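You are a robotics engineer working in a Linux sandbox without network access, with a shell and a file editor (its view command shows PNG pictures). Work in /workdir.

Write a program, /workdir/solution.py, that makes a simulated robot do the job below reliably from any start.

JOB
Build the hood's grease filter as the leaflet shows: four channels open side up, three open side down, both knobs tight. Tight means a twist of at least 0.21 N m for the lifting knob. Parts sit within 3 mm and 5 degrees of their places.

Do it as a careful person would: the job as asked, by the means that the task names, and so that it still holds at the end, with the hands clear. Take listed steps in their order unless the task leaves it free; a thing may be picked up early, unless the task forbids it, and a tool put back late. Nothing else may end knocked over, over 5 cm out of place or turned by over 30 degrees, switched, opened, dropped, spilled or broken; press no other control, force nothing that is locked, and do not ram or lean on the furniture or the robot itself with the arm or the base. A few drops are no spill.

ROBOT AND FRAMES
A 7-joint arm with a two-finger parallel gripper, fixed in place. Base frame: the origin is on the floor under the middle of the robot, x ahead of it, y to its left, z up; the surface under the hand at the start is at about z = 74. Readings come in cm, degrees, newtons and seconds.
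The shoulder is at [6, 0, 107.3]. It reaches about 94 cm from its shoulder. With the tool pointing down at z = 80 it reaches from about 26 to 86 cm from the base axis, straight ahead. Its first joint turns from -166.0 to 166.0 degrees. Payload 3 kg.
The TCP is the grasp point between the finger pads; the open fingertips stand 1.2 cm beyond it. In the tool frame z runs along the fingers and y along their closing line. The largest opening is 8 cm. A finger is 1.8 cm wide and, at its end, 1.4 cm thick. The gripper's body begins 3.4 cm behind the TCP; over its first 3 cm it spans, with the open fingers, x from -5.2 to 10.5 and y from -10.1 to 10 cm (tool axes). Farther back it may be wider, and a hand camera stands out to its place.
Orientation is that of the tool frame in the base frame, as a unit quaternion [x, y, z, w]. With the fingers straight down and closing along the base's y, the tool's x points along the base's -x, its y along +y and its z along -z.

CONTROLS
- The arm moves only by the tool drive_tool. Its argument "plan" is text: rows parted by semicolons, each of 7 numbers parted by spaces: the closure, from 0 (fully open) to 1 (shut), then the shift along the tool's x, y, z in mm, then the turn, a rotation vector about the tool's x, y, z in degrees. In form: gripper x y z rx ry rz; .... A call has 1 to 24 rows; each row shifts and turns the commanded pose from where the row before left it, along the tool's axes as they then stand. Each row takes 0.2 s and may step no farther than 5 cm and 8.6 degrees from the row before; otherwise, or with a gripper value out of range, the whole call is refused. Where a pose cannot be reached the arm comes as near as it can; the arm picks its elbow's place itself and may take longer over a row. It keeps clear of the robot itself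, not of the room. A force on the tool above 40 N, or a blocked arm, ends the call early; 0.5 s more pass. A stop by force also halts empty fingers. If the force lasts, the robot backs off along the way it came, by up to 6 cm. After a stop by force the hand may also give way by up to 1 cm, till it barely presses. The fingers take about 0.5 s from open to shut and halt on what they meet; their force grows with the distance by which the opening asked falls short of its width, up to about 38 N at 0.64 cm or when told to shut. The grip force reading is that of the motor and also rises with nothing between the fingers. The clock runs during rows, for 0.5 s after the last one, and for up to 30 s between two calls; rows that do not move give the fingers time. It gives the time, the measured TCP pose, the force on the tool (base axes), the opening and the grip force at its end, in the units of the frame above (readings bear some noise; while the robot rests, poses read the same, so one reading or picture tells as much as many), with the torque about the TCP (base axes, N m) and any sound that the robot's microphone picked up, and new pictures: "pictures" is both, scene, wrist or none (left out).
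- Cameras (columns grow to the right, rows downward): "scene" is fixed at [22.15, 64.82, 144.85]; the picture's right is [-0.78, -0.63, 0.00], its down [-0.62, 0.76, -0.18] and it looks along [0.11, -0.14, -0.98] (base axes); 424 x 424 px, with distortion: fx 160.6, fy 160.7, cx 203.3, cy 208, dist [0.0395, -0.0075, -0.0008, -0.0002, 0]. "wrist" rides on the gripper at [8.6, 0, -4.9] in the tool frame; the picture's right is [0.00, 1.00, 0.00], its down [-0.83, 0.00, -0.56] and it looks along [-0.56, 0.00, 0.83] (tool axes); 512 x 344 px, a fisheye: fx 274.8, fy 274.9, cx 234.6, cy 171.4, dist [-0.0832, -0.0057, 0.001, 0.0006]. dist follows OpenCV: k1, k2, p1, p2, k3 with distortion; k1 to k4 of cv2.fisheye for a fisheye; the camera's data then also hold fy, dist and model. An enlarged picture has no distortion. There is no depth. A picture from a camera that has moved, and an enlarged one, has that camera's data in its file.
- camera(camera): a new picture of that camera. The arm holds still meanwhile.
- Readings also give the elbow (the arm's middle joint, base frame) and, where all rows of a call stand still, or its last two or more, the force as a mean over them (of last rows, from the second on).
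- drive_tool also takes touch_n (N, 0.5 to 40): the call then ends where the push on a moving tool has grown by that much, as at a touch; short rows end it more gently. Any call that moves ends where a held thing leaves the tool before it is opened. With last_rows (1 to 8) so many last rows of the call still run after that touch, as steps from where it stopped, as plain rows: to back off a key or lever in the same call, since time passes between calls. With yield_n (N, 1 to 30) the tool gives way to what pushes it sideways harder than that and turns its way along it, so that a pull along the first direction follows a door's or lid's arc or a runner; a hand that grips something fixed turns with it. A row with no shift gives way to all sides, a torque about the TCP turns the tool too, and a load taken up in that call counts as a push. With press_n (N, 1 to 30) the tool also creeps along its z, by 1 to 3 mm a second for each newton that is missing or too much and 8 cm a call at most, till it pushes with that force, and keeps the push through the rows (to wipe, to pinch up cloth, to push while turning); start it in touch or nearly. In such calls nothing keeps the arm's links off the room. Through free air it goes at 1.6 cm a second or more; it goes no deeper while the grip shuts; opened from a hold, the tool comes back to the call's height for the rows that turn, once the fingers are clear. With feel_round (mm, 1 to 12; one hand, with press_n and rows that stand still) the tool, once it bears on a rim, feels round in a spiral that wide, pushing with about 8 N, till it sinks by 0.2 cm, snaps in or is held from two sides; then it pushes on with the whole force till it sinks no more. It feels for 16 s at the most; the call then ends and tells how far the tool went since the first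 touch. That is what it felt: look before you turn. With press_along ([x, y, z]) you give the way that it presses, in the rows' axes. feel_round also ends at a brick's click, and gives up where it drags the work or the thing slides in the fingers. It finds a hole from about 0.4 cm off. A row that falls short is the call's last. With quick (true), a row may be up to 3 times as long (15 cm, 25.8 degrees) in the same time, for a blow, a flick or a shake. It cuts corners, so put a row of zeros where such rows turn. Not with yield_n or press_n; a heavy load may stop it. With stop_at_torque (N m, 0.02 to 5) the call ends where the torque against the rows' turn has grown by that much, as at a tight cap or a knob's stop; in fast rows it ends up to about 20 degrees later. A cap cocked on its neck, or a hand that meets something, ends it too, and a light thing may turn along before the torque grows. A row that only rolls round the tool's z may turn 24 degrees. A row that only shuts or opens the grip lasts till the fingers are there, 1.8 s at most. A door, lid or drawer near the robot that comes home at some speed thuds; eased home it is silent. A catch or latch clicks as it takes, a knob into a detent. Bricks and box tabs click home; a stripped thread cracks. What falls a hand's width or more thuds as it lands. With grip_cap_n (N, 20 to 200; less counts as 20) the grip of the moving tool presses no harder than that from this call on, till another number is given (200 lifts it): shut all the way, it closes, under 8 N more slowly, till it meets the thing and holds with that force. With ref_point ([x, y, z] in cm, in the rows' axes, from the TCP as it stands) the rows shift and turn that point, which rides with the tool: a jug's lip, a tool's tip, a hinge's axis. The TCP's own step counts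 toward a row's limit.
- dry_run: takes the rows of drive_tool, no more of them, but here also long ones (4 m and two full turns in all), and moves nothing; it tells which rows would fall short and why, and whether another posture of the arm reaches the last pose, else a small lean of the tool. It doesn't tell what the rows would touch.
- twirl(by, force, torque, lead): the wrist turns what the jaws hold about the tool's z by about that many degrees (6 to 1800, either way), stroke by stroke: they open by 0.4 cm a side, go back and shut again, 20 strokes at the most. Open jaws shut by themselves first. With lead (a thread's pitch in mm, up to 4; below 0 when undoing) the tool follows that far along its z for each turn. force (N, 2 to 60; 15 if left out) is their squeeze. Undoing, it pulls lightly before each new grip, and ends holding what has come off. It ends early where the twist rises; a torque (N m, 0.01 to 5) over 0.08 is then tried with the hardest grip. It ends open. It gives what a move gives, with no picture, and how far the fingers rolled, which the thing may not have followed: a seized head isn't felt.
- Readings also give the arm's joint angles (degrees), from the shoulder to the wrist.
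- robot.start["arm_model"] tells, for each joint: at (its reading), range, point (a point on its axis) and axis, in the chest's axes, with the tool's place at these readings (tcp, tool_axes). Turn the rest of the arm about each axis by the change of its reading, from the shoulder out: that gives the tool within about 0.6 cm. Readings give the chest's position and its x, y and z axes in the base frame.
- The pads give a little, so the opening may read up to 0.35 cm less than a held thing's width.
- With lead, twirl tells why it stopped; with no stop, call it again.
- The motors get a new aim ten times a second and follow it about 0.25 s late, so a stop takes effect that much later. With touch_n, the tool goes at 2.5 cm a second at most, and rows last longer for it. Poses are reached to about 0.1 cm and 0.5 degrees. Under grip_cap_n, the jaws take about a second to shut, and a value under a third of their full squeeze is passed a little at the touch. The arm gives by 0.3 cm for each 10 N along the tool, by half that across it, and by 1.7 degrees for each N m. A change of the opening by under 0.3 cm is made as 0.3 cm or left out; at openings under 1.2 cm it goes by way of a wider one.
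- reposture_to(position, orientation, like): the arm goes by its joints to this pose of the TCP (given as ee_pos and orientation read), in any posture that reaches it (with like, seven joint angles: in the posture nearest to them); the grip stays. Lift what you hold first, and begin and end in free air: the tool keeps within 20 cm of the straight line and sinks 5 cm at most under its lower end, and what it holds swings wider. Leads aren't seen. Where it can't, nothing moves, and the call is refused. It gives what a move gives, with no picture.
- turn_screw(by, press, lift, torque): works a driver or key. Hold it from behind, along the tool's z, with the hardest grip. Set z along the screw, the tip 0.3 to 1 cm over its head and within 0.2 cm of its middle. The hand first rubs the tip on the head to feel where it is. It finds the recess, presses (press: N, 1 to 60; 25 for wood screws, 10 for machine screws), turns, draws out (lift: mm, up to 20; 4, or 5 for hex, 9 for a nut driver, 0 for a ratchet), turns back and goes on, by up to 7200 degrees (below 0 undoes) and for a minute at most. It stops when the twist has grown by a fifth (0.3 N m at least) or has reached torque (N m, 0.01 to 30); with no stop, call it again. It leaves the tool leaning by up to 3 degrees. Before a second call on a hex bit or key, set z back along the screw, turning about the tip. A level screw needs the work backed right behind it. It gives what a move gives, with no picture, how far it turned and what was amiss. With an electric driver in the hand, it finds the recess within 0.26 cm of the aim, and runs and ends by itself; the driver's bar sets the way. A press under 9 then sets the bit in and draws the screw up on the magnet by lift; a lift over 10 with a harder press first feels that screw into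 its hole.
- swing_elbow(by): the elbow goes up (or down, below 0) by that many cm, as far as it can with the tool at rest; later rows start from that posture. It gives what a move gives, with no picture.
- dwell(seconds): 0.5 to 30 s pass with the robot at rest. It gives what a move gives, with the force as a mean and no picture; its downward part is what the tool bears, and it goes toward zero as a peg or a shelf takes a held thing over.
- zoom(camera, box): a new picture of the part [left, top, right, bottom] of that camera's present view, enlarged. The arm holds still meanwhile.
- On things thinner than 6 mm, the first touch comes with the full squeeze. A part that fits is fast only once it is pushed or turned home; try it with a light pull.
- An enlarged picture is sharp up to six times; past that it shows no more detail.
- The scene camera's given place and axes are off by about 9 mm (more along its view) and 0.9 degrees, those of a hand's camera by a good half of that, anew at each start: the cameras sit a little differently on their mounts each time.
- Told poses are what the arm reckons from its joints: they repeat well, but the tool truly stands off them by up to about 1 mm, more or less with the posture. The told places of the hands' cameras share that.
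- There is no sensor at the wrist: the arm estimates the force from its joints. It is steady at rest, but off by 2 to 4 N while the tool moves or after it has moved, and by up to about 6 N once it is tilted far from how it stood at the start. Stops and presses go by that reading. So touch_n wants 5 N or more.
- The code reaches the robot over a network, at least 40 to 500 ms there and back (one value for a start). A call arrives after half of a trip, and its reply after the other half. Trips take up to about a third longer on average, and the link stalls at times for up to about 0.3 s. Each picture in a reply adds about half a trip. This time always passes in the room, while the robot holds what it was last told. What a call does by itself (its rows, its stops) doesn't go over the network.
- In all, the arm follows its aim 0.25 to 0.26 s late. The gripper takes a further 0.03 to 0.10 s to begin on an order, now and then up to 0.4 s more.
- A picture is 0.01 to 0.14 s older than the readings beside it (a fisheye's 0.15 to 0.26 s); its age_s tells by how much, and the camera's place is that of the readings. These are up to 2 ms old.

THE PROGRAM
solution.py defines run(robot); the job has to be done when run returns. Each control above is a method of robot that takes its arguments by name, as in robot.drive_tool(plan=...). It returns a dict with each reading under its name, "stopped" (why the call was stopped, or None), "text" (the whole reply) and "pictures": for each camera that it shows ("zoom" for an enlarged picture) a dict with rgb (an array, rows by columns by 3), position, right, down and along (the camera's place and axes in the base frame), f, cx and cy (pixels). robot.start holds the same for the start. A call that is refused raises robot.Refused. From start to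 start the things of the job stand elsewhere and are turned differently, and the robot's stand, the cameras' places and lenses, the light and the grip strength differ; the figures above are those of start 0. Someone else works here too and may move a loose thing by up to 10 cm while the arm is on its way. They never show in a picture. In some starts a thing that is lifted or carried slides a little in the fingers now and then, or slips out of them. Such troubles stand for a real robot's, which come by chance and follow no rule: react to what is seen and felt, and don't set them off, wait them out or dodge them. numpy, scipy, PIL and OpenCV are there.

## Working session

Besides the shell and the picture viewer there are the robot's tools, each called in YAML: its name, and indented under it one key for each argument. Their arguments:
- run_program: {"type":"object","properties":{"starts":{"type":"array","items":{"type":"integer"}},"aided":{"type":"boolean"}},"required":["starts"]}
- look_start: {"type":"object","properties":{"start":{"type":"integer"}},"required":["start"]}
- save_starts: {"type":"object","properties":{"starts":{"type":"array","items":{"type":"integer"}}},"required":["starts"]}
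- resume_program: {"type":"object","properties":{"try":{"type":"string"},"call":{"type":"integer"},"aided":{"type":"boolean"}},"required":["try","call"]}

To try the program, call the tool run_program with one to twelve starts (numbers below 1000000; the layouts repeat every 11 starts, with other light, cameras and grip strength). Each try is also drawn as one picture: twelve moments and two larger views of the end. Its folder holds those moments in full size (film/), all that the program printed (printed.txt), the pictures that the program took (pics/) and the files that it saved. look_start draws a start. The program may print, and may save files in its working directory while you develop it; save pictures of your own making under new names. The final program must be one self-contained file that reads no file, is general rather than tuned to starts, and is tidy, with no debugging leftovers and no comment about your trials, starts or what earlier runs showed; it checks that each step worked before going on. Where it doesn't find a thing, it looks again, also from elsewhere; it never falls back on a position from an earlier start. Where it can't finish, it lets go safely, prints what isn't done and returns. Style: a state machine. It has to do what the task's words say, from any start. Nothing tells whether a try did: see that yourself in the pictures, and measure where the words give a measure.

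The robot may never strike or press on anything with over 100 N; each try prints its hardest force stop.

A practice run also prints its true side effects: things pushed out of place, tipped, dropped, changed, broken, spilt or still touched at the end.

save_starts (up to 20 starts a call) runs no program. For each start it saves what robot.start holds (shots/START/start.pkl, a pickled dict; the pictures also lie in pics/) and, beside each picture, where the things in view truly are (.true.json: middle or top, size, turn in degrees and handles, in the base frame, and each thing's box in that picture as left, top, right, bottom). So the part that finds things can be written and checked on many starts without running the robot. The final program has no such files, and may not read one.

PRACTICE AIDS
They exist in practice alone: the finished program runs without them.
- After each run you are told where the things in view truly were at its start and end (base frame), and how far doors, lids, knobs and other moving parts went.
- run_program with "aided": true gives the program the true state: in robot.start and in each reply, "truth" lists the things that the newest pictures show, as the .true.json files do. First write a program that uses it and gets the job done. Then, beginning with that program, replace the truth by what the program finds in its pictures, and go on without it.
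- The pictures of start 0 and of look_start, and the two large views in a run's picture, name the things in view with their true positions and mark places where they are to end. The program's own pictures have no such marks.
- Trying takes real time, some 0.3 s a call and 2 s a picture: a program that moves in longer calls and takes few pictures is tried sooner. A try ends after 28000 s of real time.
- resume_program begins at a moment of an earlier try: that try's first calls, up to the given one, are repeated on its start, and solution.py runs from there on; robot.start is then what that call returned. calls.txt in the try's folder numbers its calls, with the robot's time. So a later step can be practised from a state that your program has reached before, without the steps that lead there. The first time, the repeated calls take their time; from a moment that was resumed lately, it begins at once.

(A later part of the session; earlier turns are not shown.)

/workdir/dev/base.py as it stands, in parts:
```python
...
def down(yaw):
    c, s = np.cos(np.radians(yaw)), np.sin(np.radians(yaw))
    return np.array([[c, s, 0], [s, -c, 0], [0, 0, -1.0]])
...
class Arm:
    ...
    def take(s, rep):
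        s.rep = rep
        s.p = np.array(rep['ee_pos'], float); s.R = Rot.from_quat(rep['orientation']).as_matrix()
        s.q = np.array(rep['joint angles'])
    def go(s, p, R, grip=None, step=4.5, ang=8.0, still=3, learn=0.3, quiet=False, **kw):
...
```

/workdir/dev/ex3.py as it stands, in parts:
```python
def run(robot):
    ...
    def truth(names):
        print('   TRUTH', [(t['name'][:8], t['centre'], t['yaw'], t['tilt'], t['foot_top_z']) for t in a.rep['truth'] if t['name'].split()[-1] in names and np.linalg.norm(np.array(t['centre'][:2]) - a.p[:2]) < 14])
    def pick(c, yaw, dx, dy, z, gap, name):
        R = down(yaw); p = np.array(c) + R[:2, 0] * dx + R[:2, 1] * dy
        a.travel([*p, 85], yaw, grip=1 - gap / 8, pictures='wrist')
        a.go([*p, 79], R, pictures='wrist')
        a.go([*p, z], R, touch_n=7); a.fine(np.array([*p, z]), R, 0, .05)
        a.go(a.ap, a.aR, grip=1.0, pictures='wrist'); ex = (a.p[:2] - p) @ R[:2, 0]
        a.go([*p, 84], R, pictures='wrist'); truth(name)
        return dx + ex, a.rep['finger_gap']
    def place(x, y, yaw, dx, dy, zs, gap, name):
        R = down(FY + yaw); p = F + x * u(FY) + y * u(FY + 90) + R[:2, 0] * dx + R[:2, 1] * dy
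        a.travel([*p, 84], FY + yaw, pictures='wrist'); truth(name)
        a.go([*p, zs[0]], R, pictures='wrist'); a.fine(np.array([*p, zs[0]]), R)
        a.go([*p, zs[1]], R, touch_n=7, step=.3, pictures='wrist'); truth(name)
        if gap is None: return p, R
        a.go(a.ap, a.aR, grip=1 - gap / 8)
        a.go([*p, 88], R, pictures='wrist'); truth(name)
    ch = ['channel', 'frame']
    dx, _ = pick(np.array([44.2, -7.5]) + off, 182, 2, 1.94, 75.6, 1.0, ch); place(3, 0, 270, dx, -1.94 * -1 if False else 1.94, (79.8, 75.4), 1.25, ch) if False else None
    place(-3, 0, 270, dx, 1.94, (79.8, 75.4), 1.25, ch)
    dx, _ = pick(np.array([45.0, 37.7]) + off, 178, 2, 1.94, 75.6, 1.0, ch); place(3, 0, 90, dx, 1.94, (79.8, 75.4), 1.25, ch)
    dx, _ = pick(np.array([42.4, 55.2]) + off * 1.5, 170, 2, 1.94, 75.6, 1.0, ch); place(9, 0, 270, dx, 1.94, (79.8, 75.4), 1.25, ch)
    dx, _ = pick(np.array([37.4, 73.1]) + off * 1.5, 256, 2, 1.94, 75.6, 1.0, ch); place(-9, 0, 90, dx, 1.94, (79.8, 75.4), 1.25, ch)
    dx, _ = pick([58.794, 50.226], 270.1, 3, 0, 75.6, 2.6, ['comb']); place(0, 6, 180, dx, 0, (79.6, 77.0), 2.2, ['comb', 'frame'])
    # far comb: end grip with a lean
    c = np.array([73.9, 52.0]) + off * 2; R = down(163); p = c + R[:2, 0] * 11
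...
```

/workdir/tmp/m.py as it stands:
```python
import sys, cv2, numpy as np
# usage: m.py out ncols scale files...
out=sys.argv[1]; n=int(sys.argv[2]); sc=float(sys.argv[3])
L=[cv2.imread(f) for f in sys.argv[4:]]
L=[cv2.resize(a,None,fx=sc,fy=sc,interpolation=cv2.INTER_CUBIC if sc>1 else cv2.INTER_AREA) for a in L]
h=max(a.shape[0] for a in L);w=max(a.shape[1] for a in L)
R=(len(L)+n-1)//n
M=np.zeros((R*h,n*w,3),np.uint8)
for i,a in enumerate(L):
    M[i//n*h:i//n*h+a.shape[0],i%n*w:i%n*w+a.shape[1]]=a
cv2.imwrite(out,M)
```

View /workdir/runs/006_start9/film.png

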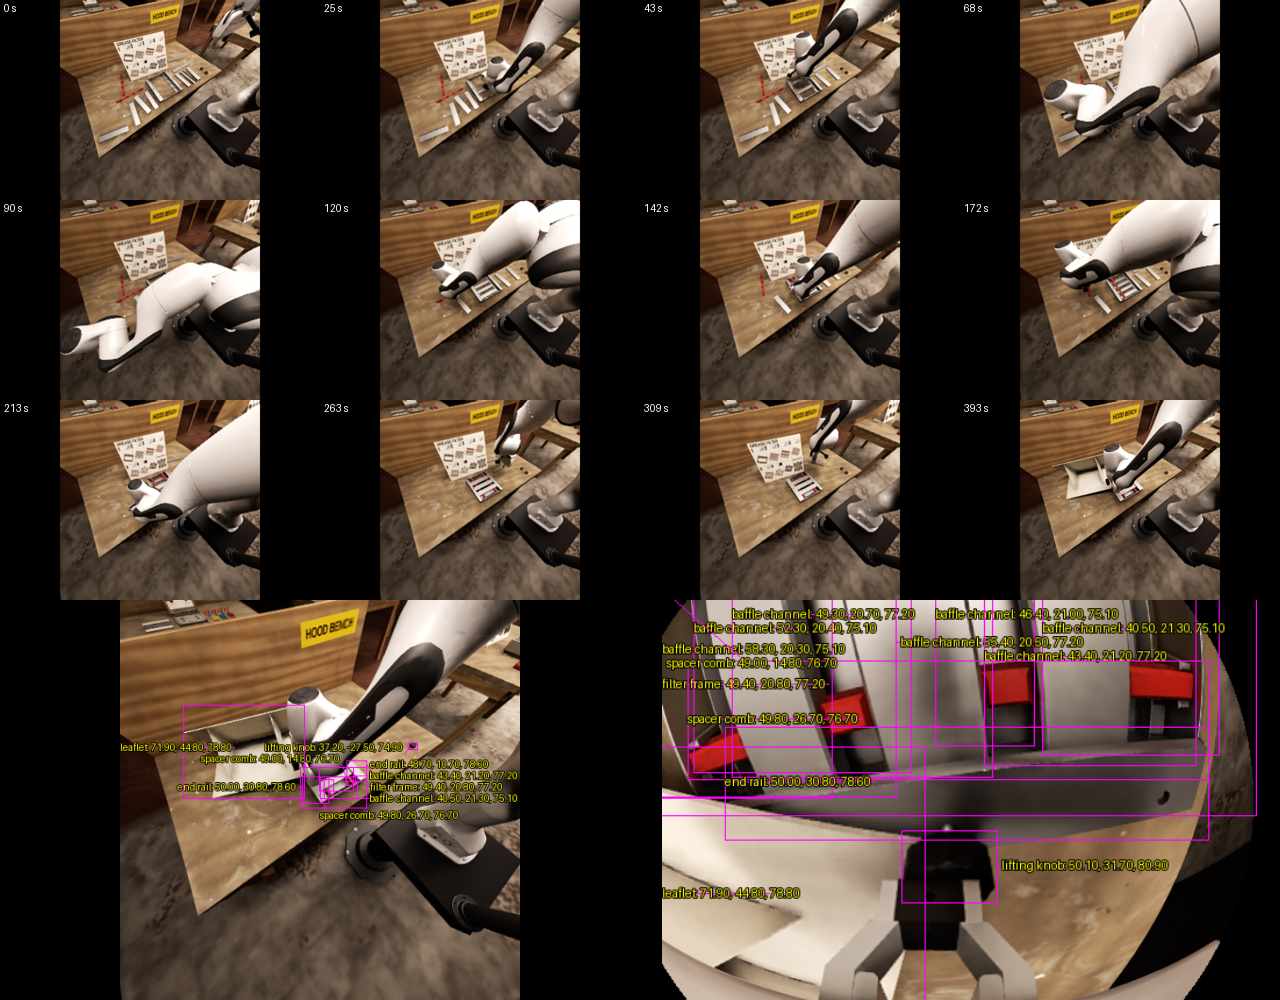

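```bash
cd /workdir; sed -n '172,222p' runs/006_start9/printed.txt | cut -c1-330; tail -8 runs/006_start9/calls.txt | cut -c1-300; cd runs/006_start9/pics; L=($(ls *wrist.png)); n=${#L[@]}; echo $n ${L[@]}; python3 ../../../tmp/m.py ../../../tmp/a.png 4 0.95 ${L[@]:n-25:25}
```

```text
155 go [47.83 30.86 79.4 ] err [0.   0.03 0.  ] [-0.23  0.01 -0.39] [ 64.9  28.3 -25.3 131.2  27.5  25.6  21.5] [-0.8, 0.5, 2.0] [-0.15, -0.09, 0.18] 4.56 0.1  
156 go [47.83 30.86 88.  ] err [ 0.    0.04 -0.04] [-0.23  0.01 -0.39] [ 71.1  15.9 -33.7 133.1  15.2  34.6  30.1] [-0.9, 0.4, -0.1] [-0.09, -0.19, -0.05] 4.56 0.1  
   TRUTH [('filter f', [49.5, 20.8, 77.2], 176.0, 0, [74.0, 80.5]), ('end rail', [50.0, 30.8, 78.6], -4.0, 0, [78.1, 79.0])]
157 go [ 73.62 -14.17  85.  ] err [-6.01 10.37  0.77] [-0.23  0.11 23.19] [ 38.5  39.  -44.9 110.4  37.4  46.4  54.7] [-1.8, -0.5, -0.2] [0.0, -0.04, 0.21] 4.95 0.2 stopped in row 12: the force on the tool passed its limit at 40 N (the readings are from a 
158 go [ 73.62 -14.17  79.  ] err [3.47 3.08 0.09] [-0.23  0.11 23.44] [ 19.   59.6 -37.1  80.6  40.1  53.4  52.9] [-2.4, 1.6, 0.4] [-0.21, -0.22, 0.11] 4.95 0.1  
159 go [ 73.62 -14.17  75.3 ] err [0.03 0.03 0.05] [ 0.07 -0.09 -0.11] [ 19.5  60.6 -38.2  87.4  46.1  48.5  68.9] [0.3, 1.9, 1.2] [-0.18, 0.12, 0.2] 4.95 0.1  
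fine 0 0.046
160 go [ 73.62 -14.17  75.3 ] err [0.03 0.04 0.04] [ 0.05 -0.25 -0.11] [ 19.5  60.6 -38.2  87.4  46.2  48.4  68.9] [-0.2, 2.6, 1.5] [-0.23, 0.09, 0.19] 3.57 39.7  
161 go [ 73.62 -14.17  84.  ] err [ 0.07 -0.01  0.  ] [ 0.02  0.16 -0.11] [ 23.6  52.7 -44.3  90.3  42.6  55.3  70.3] [0.5, 0.4, -1.2] [-0.13, 0.02, 0.14] 3.57 39.8  
   TRUTH [('end rail', [73.2, -16.3, 83.1], -105.0, 1, [82.6, 83.6])]
162 go [62.27 -1.88 84.  ] err [0.08 0.11 0.  ] [-0.11  0.33 -0.39] [ 22.   26.  -23.1 123.6  17.9  33.8 -49.2] [-0.2, 0.5, -1.0] [-0.03, -0.17, 0.08] 3.57 39.4  
163 go [50.91 10.41 84.  ] err [0.02 0.05 0.01] [ 0.11 -0.23  0.18] [   9.5   11.5    3.4  145.    -1.5   23.3 -162.2] [-0.9, 0.1, -1.0] [-0.03, -0.27, -0.1] 3.57 39.9  
   TRUTH [('filter f', [49.4, 20.8, 77.2], 176.0, 0, [74.0, 80.5]), ('end rail', [48.7, 10.7, 83.3], 176.0, 3, [82.2, 84.3])]
164 go [50.91 10.41 82.1 ] err [-0.02  0.02  0.06] [ 0.11 -0.    0.18] [   9.5   14.6    3.2  144.6   -2.1   20.7 -161.8] [-1.0, 0.6, -0.7] [-0.06, -0.15, 0.23] 3.57 40.2  
fine 9 0.08
175 go [50.91 10.41 78.9 ] err [-0.01 -0.    0.48] [-0.12 -0.23  0.18] [  11.8   19.2    1.1  143.9   -1.8   16.8 -161.8] [0.0, 0.9, 0.4] [-0.1, -0.04, 0.1] 3.57 40.2 stopped in row 11: the force on the tool changed by as much as was asked; the commanded po 
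   TRUTH [('filter f', [49.4, 20.8, 77.2], 176.0, 0, [74.0, 80.5]), ('end rail', [48.7, 10.7, 78.6], 176.0, 0, [78.1, 79.0])]
176 go [50.91 10.41 79.38] err [ 0. -0.  0.] [-0.12 -0.23  0.18] [  11.7   19.2    1.1  143.9   -1.8   16.8 -161.8] [0.0, 0.9, 1.3] [-0.07, 0.07, 0.09] 4.56 0.1  
177 go [50.91 10.41 88.  ] err [-0.04 -0.    0.02] [-0.11  0.12  0.18] [  10.3    5.3    2.7  145.    -0.7   29.8 -162.7] [-0.6, -0.5, 0.5] [-0.1, -0.04, 0.0] 4.56 0.0  
   TRUTH [('filter f', [49.4, 20.8, 77.2], 176.0, 0, [74.0, 80.5]), ('end rail', [48.7, 10.7, 78.6], 176.0, 0, [78.1, 79.0])]
178 go [47.45 -8.99 86.5 ] err [-0.12 -0.02 -0.04] [ 0.25  0.24 -0.05] [  -0.5    2.9  -11.5  152.     1.7   25.3 -101.7] [0.4, 1.1, -0.2] [-0.06, 0.16, 0.04] 4.56 0.1  
179 go [ 44.  -28.4  85. ] err [-0.01 -0.01  0.04] [-0.11  0.34 -0.11] [ -9.2  13.  -25.9 142.1  12.   26.9 -45.2] [0.2, 2.2, 0.3] [-0.09, -0.04, 0.19] 4.17 0.2  
180 go [ 44.  -28.4  79. ] err [0.06 0.02 0.01] [-0.11  0.34 -0.11] [-12.3  23.1 -20.6 140.1  23.3  19.8 -53.4] [-1.1, 1.0, 0.6] [-0.17, -0.15, 0.01] 4.17 0.0  
181 go [ 44.  -28.4  75.7] err [ 0.01  0.02 -0.04] [-0.   -0.11  0.  ] [-16.8  28.4 -15.3 138.4  27.8  15.7 -57.1] [-0.9, 0.5, 0.8] [-0.14, -0.07, 0.11] 4.17 0.1  
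fine 0 0.022
182 go [ 44.  -28.4  75.7] err [ 0.01  0.02 -0.04] [-0.   -0.11  0.  ] [-16.8  28.4 -15.3 138.4  27.8  15.7 -57.1] [-0.9, 0.7, 1.0] [-0.16, -0.07, 0.11] 2.91 39.8  
183 go [ 44.  -28.4  84. ] err [-0.08  0.01 -0.01] [-0.   -0.11  0.  ] [ -8.4  14.7 -26.3 142.2  15.4  25.3 -47.9] [0.6, -0.4, 0.8] [0.13, -0.01, 0.03] 2.91 39.5  
   TRUTH [('lifting ', [44.0, -28.4, 83.2], 179.0, 0, [82.3, 84.1]), ('lifting ', [37.2, -27.5, 74.9], 101.0, 0, [74.0, 75.8])]
184 go [50.08 31.41 84.  ] err [-0.04  0.03  0.02] [ 0.11 -0.   -0.05] [ 42.1  21.   -6.3 129.2   4.7  29.9  36.2] [-1.0, 1.1, -0.2] [-0.15, -0.22, -0.02] 2.91 40.2  
   TRUTH [('filter f', [49.4, 20.8, 77.2], 176.0, 0, [74.0, 80.5]), ('lifting ', [50.0, 31.6, 83.3], 175.0, 0, [82.4, 84.2])]
185 go [50.08 31.41 82.6 ] err [-0.04  0.02  0.04] [ 0.11 -0.   -0.16] [ 41.9  22.9  -5.9 129.    5.   28.3  35.9] [-0.9, 0.8, 0.7] [-0.03, -0.1, 0.13] 2.91 39.6  
fine 5 0.034
191 go [50.08 31.41 80.3 ] err [-0.1  -0.06  1.86] [-0.35 -0.1  -0.05] [ 42.1  23.5  -6.2 128.9   4.5  27.9  36.4] [0.0, 1.0, 1.0] [-0.05, -0.16, 0.09] 2.91 40.0 stopped in row 3: the force on the tool passed its limit at 40 N (the readings are from af 
   TRUTH [('filter f', [49.4, 20.8, 77.2], 176.0, 0, [74.0, 80.5]), ('lifting ', [49.9, 31.5, 81.4], 175.0, 0, [80.5, 82.3])]
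time_s: 392.9
ee_pos: [50.57, 31.3, 82.97]
orientation: [-0.611, 0.791, -0.003, 0.001]
wrist_force: [-1.8, 0.4, 0.6]
mean force: [-1.79, 0.2, 0.8]
moment: [0.02, -0.1, 0.0]
finger_gap: 0.03
grasp_force: 0.3
joint angles: [34.0, 22.7, 1.1, 128.4, -1.7, 28.7, -38.9]
elbow: [22.28, 11.2, 133.3]
chest position: [0.0, 0.01, 107.31]
chest axes: [[1.0, 0.0, 0.0], [0.0, 1.0, 0.0], [0.0, 0.0, 1.0]]
stops so far: 2, the hardest at 40 N
fingers rolled: 280.0
strokes: 3
stopped: the grip shut on nothing
dict_keys(['stopped', 'text', 'time_s', 'ee_pos', 'orientation', 'wrist_force', 'mean force', 'moment', 'finger_gap', 'grasp_force', 'joint angles', 'elbow', 'chest position', 'chest axes', 'stops so far', 'fingers rolled', 'strokes', 'truth', 'pictures'])
186 353.9 s drive_tool
187 355.1 s drive_tool
188 356.2 s drive_tool
189 357.4 s drive_tool
190 358.6 s drive_tool
191 359.7 s drive_tool
192 392.9 s twirl
193 393.0 s camera
102 000_wrist.png 001_wrist.png 002_wrist.png 005_wrist.png 006_wrist.png 007_wrist.png 009_wrist.png 017_wrist.png 020_wrist.png 021_wrist.png 023_wrist.png 025_wrist.png 027_wrist.png 028_wrist.png 030_wrist.png 033_wrist.png 036_wrist.png 037_wrist.png 039_wrist.png 045_wrist.png 046_wrist.png 048_wrist.png 049_wrist.png 051_wrist.png 054_wrist.png 055_wrist.png 057_wrist.png 059_wrist.png 061_wrist.png 064_wrist.png 065_wrist.png 068_wrist.png 071_wrist.png 074_wrist.png 075_wrist.png 078_wrist.png 079_wrist.png 080_wrist.png 082_wrist.png 094_wrist.png 097_wrist.png 099_wrist.png 100_wrist.png 103_wrist.png 104_wrist.png 107_wrist.png 108_wrist.png 109_wrist.png 111_wrist.png 112_wrist.png 114_wrist.png 115_wrist.png 117_wrist.png 120_wrist.png 121_wrist.png 122_wrist.png 124_wrist.png 126_wrist.png 127_wrist.png 128_wrist.png 129_wrist.png 132_wrist.png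 133_wrist.png 134_wrist.png 140_wrist.png 141_wrist.png 142_wrist.png 143_wrist.png 144_wrist.png 147_wrist.png 148_wrist.png 149_wrist.png 151_wrist.png 153_wrist.png 154_wrist.png 155_wrist.png 162_wrist.png 164_wrist.png 166_wrist.png 167_wrist.png 172_wrist.png 173_wrist.png 174_wrist.png 175_wrist.png 187_wrist.png 190_wrist.png 191_wrist.png 192_wrist.png 194_wrist.png 195_wrist.png 198_wrist.png 199_wrist.png 211_wrist.png 213_wrist.png 215_wrist.png 216_wrist.png 219_wrist.png 220_wrist.png 221_wrist.png 222_wrist.png 228_wrist.png 231_wrist.png
```

View /workdir/tmp/a.png

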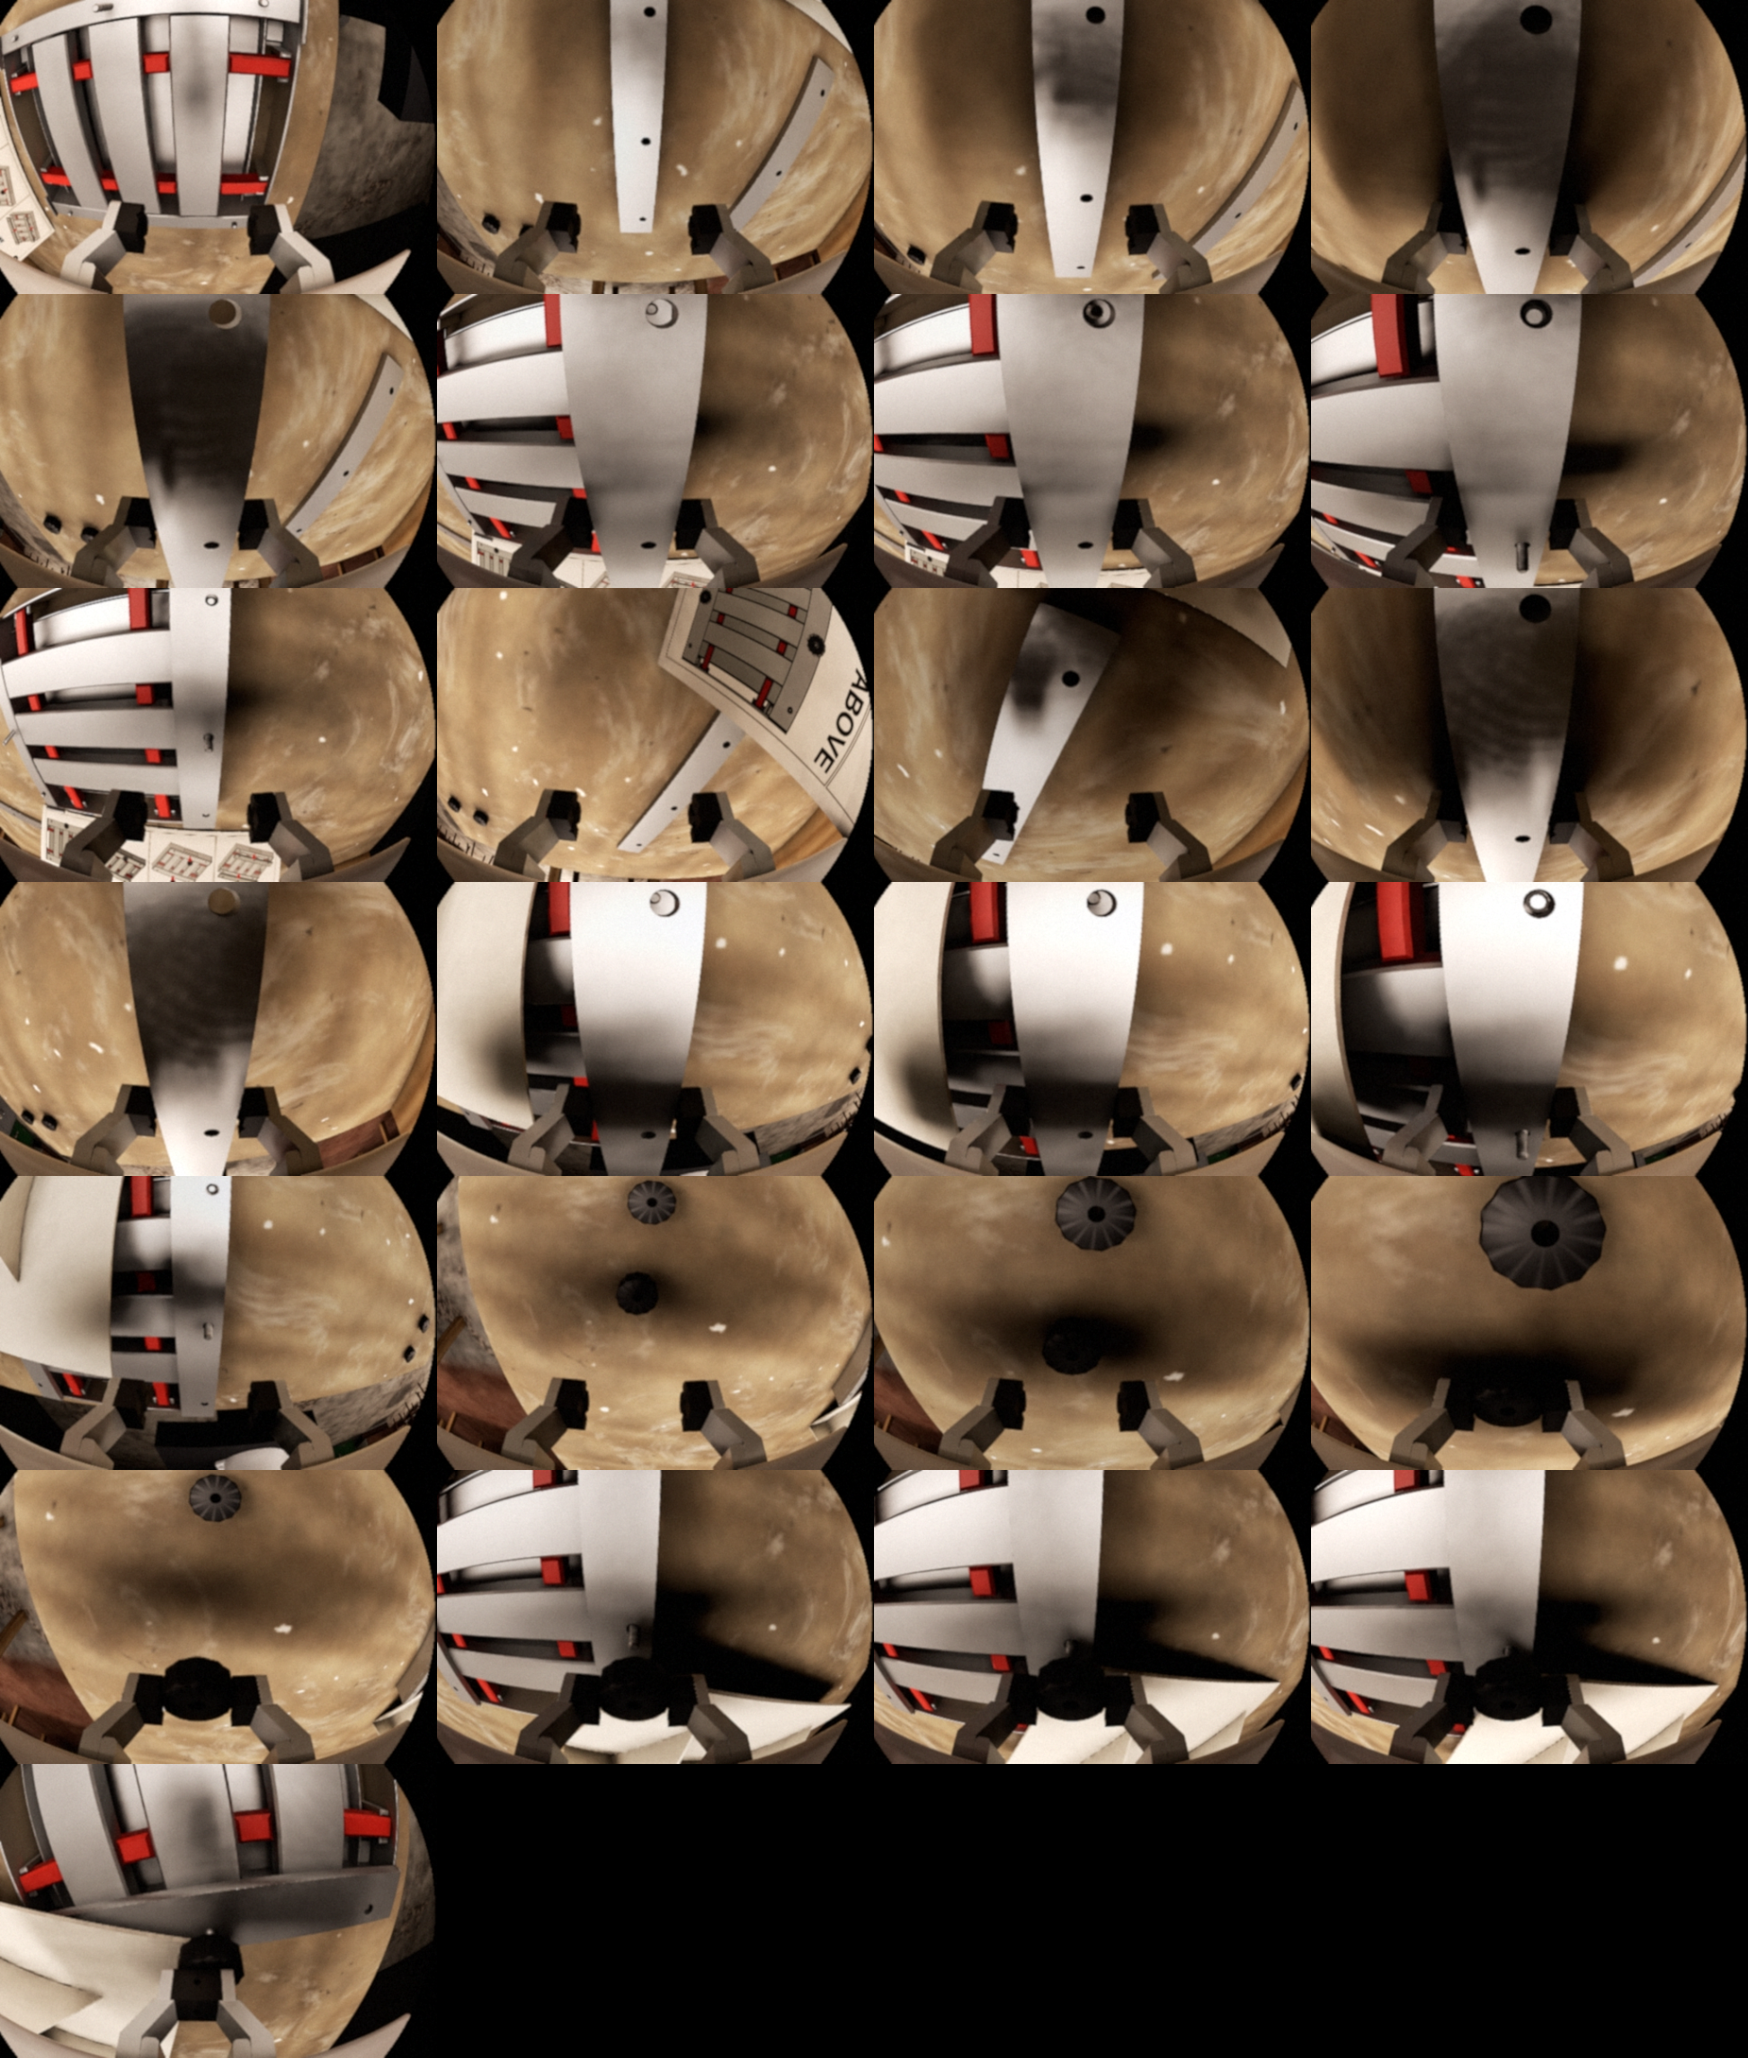

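```bash
cd /workdir; python3 - <<'E'
s=open('dev/ex3.py').read()
s=s[:s.index("    ch = ['channel'")]+'''
    a.grip = 1 - 4.6 / 8
    r = robot.swing_elbow(by=15); a.take(r); print(r['text'])
    a.go([45, 10, 88], down(176))
    dx, _ = pick(np.array([44.1, -28.4]) + [-.1, 0], 180, 0, 0, 75.7, 4.2, ['knob'])
    r = robot.swing_elbow(by=15); a.take(r); print(r['text'])
    p, R = place(0, 10.8, 180, dx, 0, (82.6, 80.3), None, ['knob', 'frame'])
    for by in (180, 360, 720, 1800, 1800, 1800, 1800):
        r = robot.twirl(by=by, lead=1.0, force=15, torque=0.28); print(r['text'].replace('\\n', ' | '))
        a.take(r); a.rep = robot.camera(camera='wrist'); truth(['knob', 'frame'])
        if r['stopped']: break
    a.ap, a.aR = a.p.copy(), a.R.copy()
    a.go(a.p + [0, 0, 6], a.R, grip=.4, pictures='both')
'''
open('dev/ex4.py','w').write(s)
E
cat dev/base.py dev/ex4.py > solution.py
```

```text
(no output)
```

resume_program:
  try: "runs/006_start9"
  call: 156
  aided: true

```text
start 9: the program ran to its end; ended at 499 s after 31 calls; force stops 0; side effects: none; picture: runs/007_start9/film.png
truly, at the start (base frame, cm): filter frame middle [49.5, 20.8, 77.2], turned 176.0 degrees; baffle channel middle [45.0, 37.7, 74.8], turned -92.0 degrees; baffle channel middle [44.2, -7.5, 74.8], turned -88.0 degrees; baffle channel middle [42.4, 55.2, 74.8], turned -100.0 degrees; baffle channel middle [37.4, 73.1, 74.8], turned 166.0 degrees; baffle channel middle [45.0, -0.2, 74.8], turned 91.0 degrees; baffle channel middle [45.2, 46.3, 74.8], turned 98.0 degrees; baffle channel middle [45.1, -15.3, 74.8], turned 82.0 degrees; spacer comb middle [59.0, 50.5, 74.8], turned -90.0 degrees; end rail middle [58.9, -12.7, 74.4], turned -90.0 degrees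; spacer comb middle [73.9, 52.0, 74.8], turned 163.0 degrees; end rail middle [73.2, -16.3, 74.4], turned -105.0 degrees; lifting knob middle [44.1, -28.4, 74.9], turned 179.0 degrees; lifting knob middle [37.2, -27.5, 74.9], turned 101.0 degrees
truly, at the end (base frame, cm): filter frame middle [49.4, 20.6, 77.2], turned 176.0 degrees; baffle channel middle [52.3, 20.3, 75.1], turned 176.0 degrees; baffle channel middle [46.4, 20.8, 75.1], turned -4.0 degrees; baffle channel middle [58.3, 20.2, 75.1], turned -4.0 degrees; baffle channel middle [40.5, 21.1, 75.1], turned -4.0 degrees; baffle channel middle [49.3, 20.6, 77.2], turned 177.0 degrees; baffle channel middle [55.4, 20.3, 77.2], turned 177.0 degrees; baffle channel middle [43.4, 21.0, 77.2], turned 177.0 degrees; spacer comb middle [49.8, 26.5, 76.7], turned 177.0 degrees; end rail middle [50.0, 30.7, 78.5], turned -4.0 degrees; spacer comb middle [49.0, 14.6, 76.7], turned 176.0 degrees; end rail middle [73.2, -16.3, 74.4], turned -105.0 degrees; lifting knob middle [50.1, 31.4, 79.9], turned 166.0 degrees; lifting knob middle [37.2, -27.5, 74.9], turned 101.0 degrees; leaflet middle [79.3, 20.6, 87.3], turned -98.0 degrees
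 31.4, 81.19] | orientation: [0.036, 0.999, -0.002, 0.0] | wrist_force: [-0.6, 0.5, 0.2] | mean force: [-0.55, 0.72, 0.26] | moment: [-0.09, -0.09, 0.06] | finger_gap: 4.53 | grasp_force: 0.2 | joint angles: [42.3, 25.0, -6.3, 128.4, 5.6, 27.0, 35.7] | elbow: [22.0, 13.29, 132.52] | chest position: [0.0, 0.01, 107.31] | chest axes: [[1.0, 0.0, 0.0], [0.0, 1.0, 0.0], [0.0, 0.0, 1.0]] | fingers rolled: 180.0 | strokes: 3
   TRUTH [('filter f', [49.4, 20.7, 77.2], 176.0, 0, [74.0, 80.5]), ('lifting ', [50.1, 31.5, 80.4], -6.0, 0, [79.5, 81.3])]
time_s: 375.7 | ee_pos: [50.03, 31.39, 81.25] | orientation: [0.04, 0.999, 0.0, 0.0] | wrist_force: [-0.7, 0.6, 0.5] | mean force: [-0.79, 0.72, 0.57] | moment: [-0.12, -0.24, 0.22] | finger_gap: 4.53 | grasp_force: 0.1 | joint angles: [43.4, 24.9, -7.3, 128.7, 6.8, 26.8, 35.3] | elbow: [21.8, 13.5, 132.51] | chest position: [0.0, 0.01, 107.31] | chest axes: [[1.0, 0.0, 0.0], [0.0, 1.0, 0.0], [0.0, 0.0, 1.0]] | fingers rolled: 360.0 | strokes: 4
   TRUTH [('filter f', [49.4, 20.7, 77.2], 176.0, 0, [74.0, 80.5]), ('lifting ', [50.1, 31.5, 80.3], -7.0, 0, [79.4, 81.2])]
time_s: 426.5 | ee_pos: [50.07, 31.32, 81.35] | orientation: [0.049, 0.999, 0.003, 0.002] | wrist_force: [-1.1, 1.2, -0.1] | mean force: [-0.91, 1.35, 0.15] | moment: [-0.19, -0.06, 0.03] | finger_gap: 4.53 | grasp_force: 0.0 | joint angles: [44.0, 24.7, -7.9, 128.9, 7.6, 26.5, 35.6] | elbow: [21.59, 13.49, 132.6] | chest position: [0.0, 0.01, 107.31] | chest axes: [[1.0, 0.0, 0.0], [0.0, 1.0, 0.0], [0.0, 0.0, 1.0]] | fingers rolled: 720.0 | strokes: 6
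   TRUTH [('filter f', [49.4, 20.7, 77.2], 176.0, 0, [74.0, 80.5]), ('lifting ', [50.1, 31.5, 80.1], -8.0, 0, [79.2, 81.0])]
time_s: 496.8 | ee_pos: [50.06, 31.25, 81.5] | orientation: [-0.242, 0.97, 0.002, -0.001] | wrist_force: [-1.7, 1.1, 0.4] | mean force: [-1.53, 0.98, 0.44] | moment: [-0.13, -0.14, 0.07] | finger_gap: 4.53 | grasp_force: 0.1 | joint angles: [39.6, 24.3, -3.9, 128.8, 4.1, 27.0, 4.4] | elbow: [22.2, 12.6, 132.69] | chest position: [0.0, 0.01, 107.31] | chest axes: [[1.0, 0.0, 0.0], [0.0, 1.0, 0.0], [0.0, 0.0, 1.0]] | fingers rolled: 900.0 | strokes: 8 | stopped: the twist at the wrist rose to the torque asked for
   TRUTH [('filter f', [49.4, 20.6, 77.2], 176.0, 0, [74.0, 80.5]), ('lifting ', [50.1, 31.4, 79.9], 166.0, 0, [79.0, 80.8])]
21 go [50.06 31.25 87.5 ] err [ 0.   -0.01  0.03] [0. 0. 0.] [ 39.9  16.4  -4.4 129.4   2.7  34.3   5.4] [-0.4, 0.1, 0.0] [0.04, 0.01, 0.03] 4.83 0.0
```

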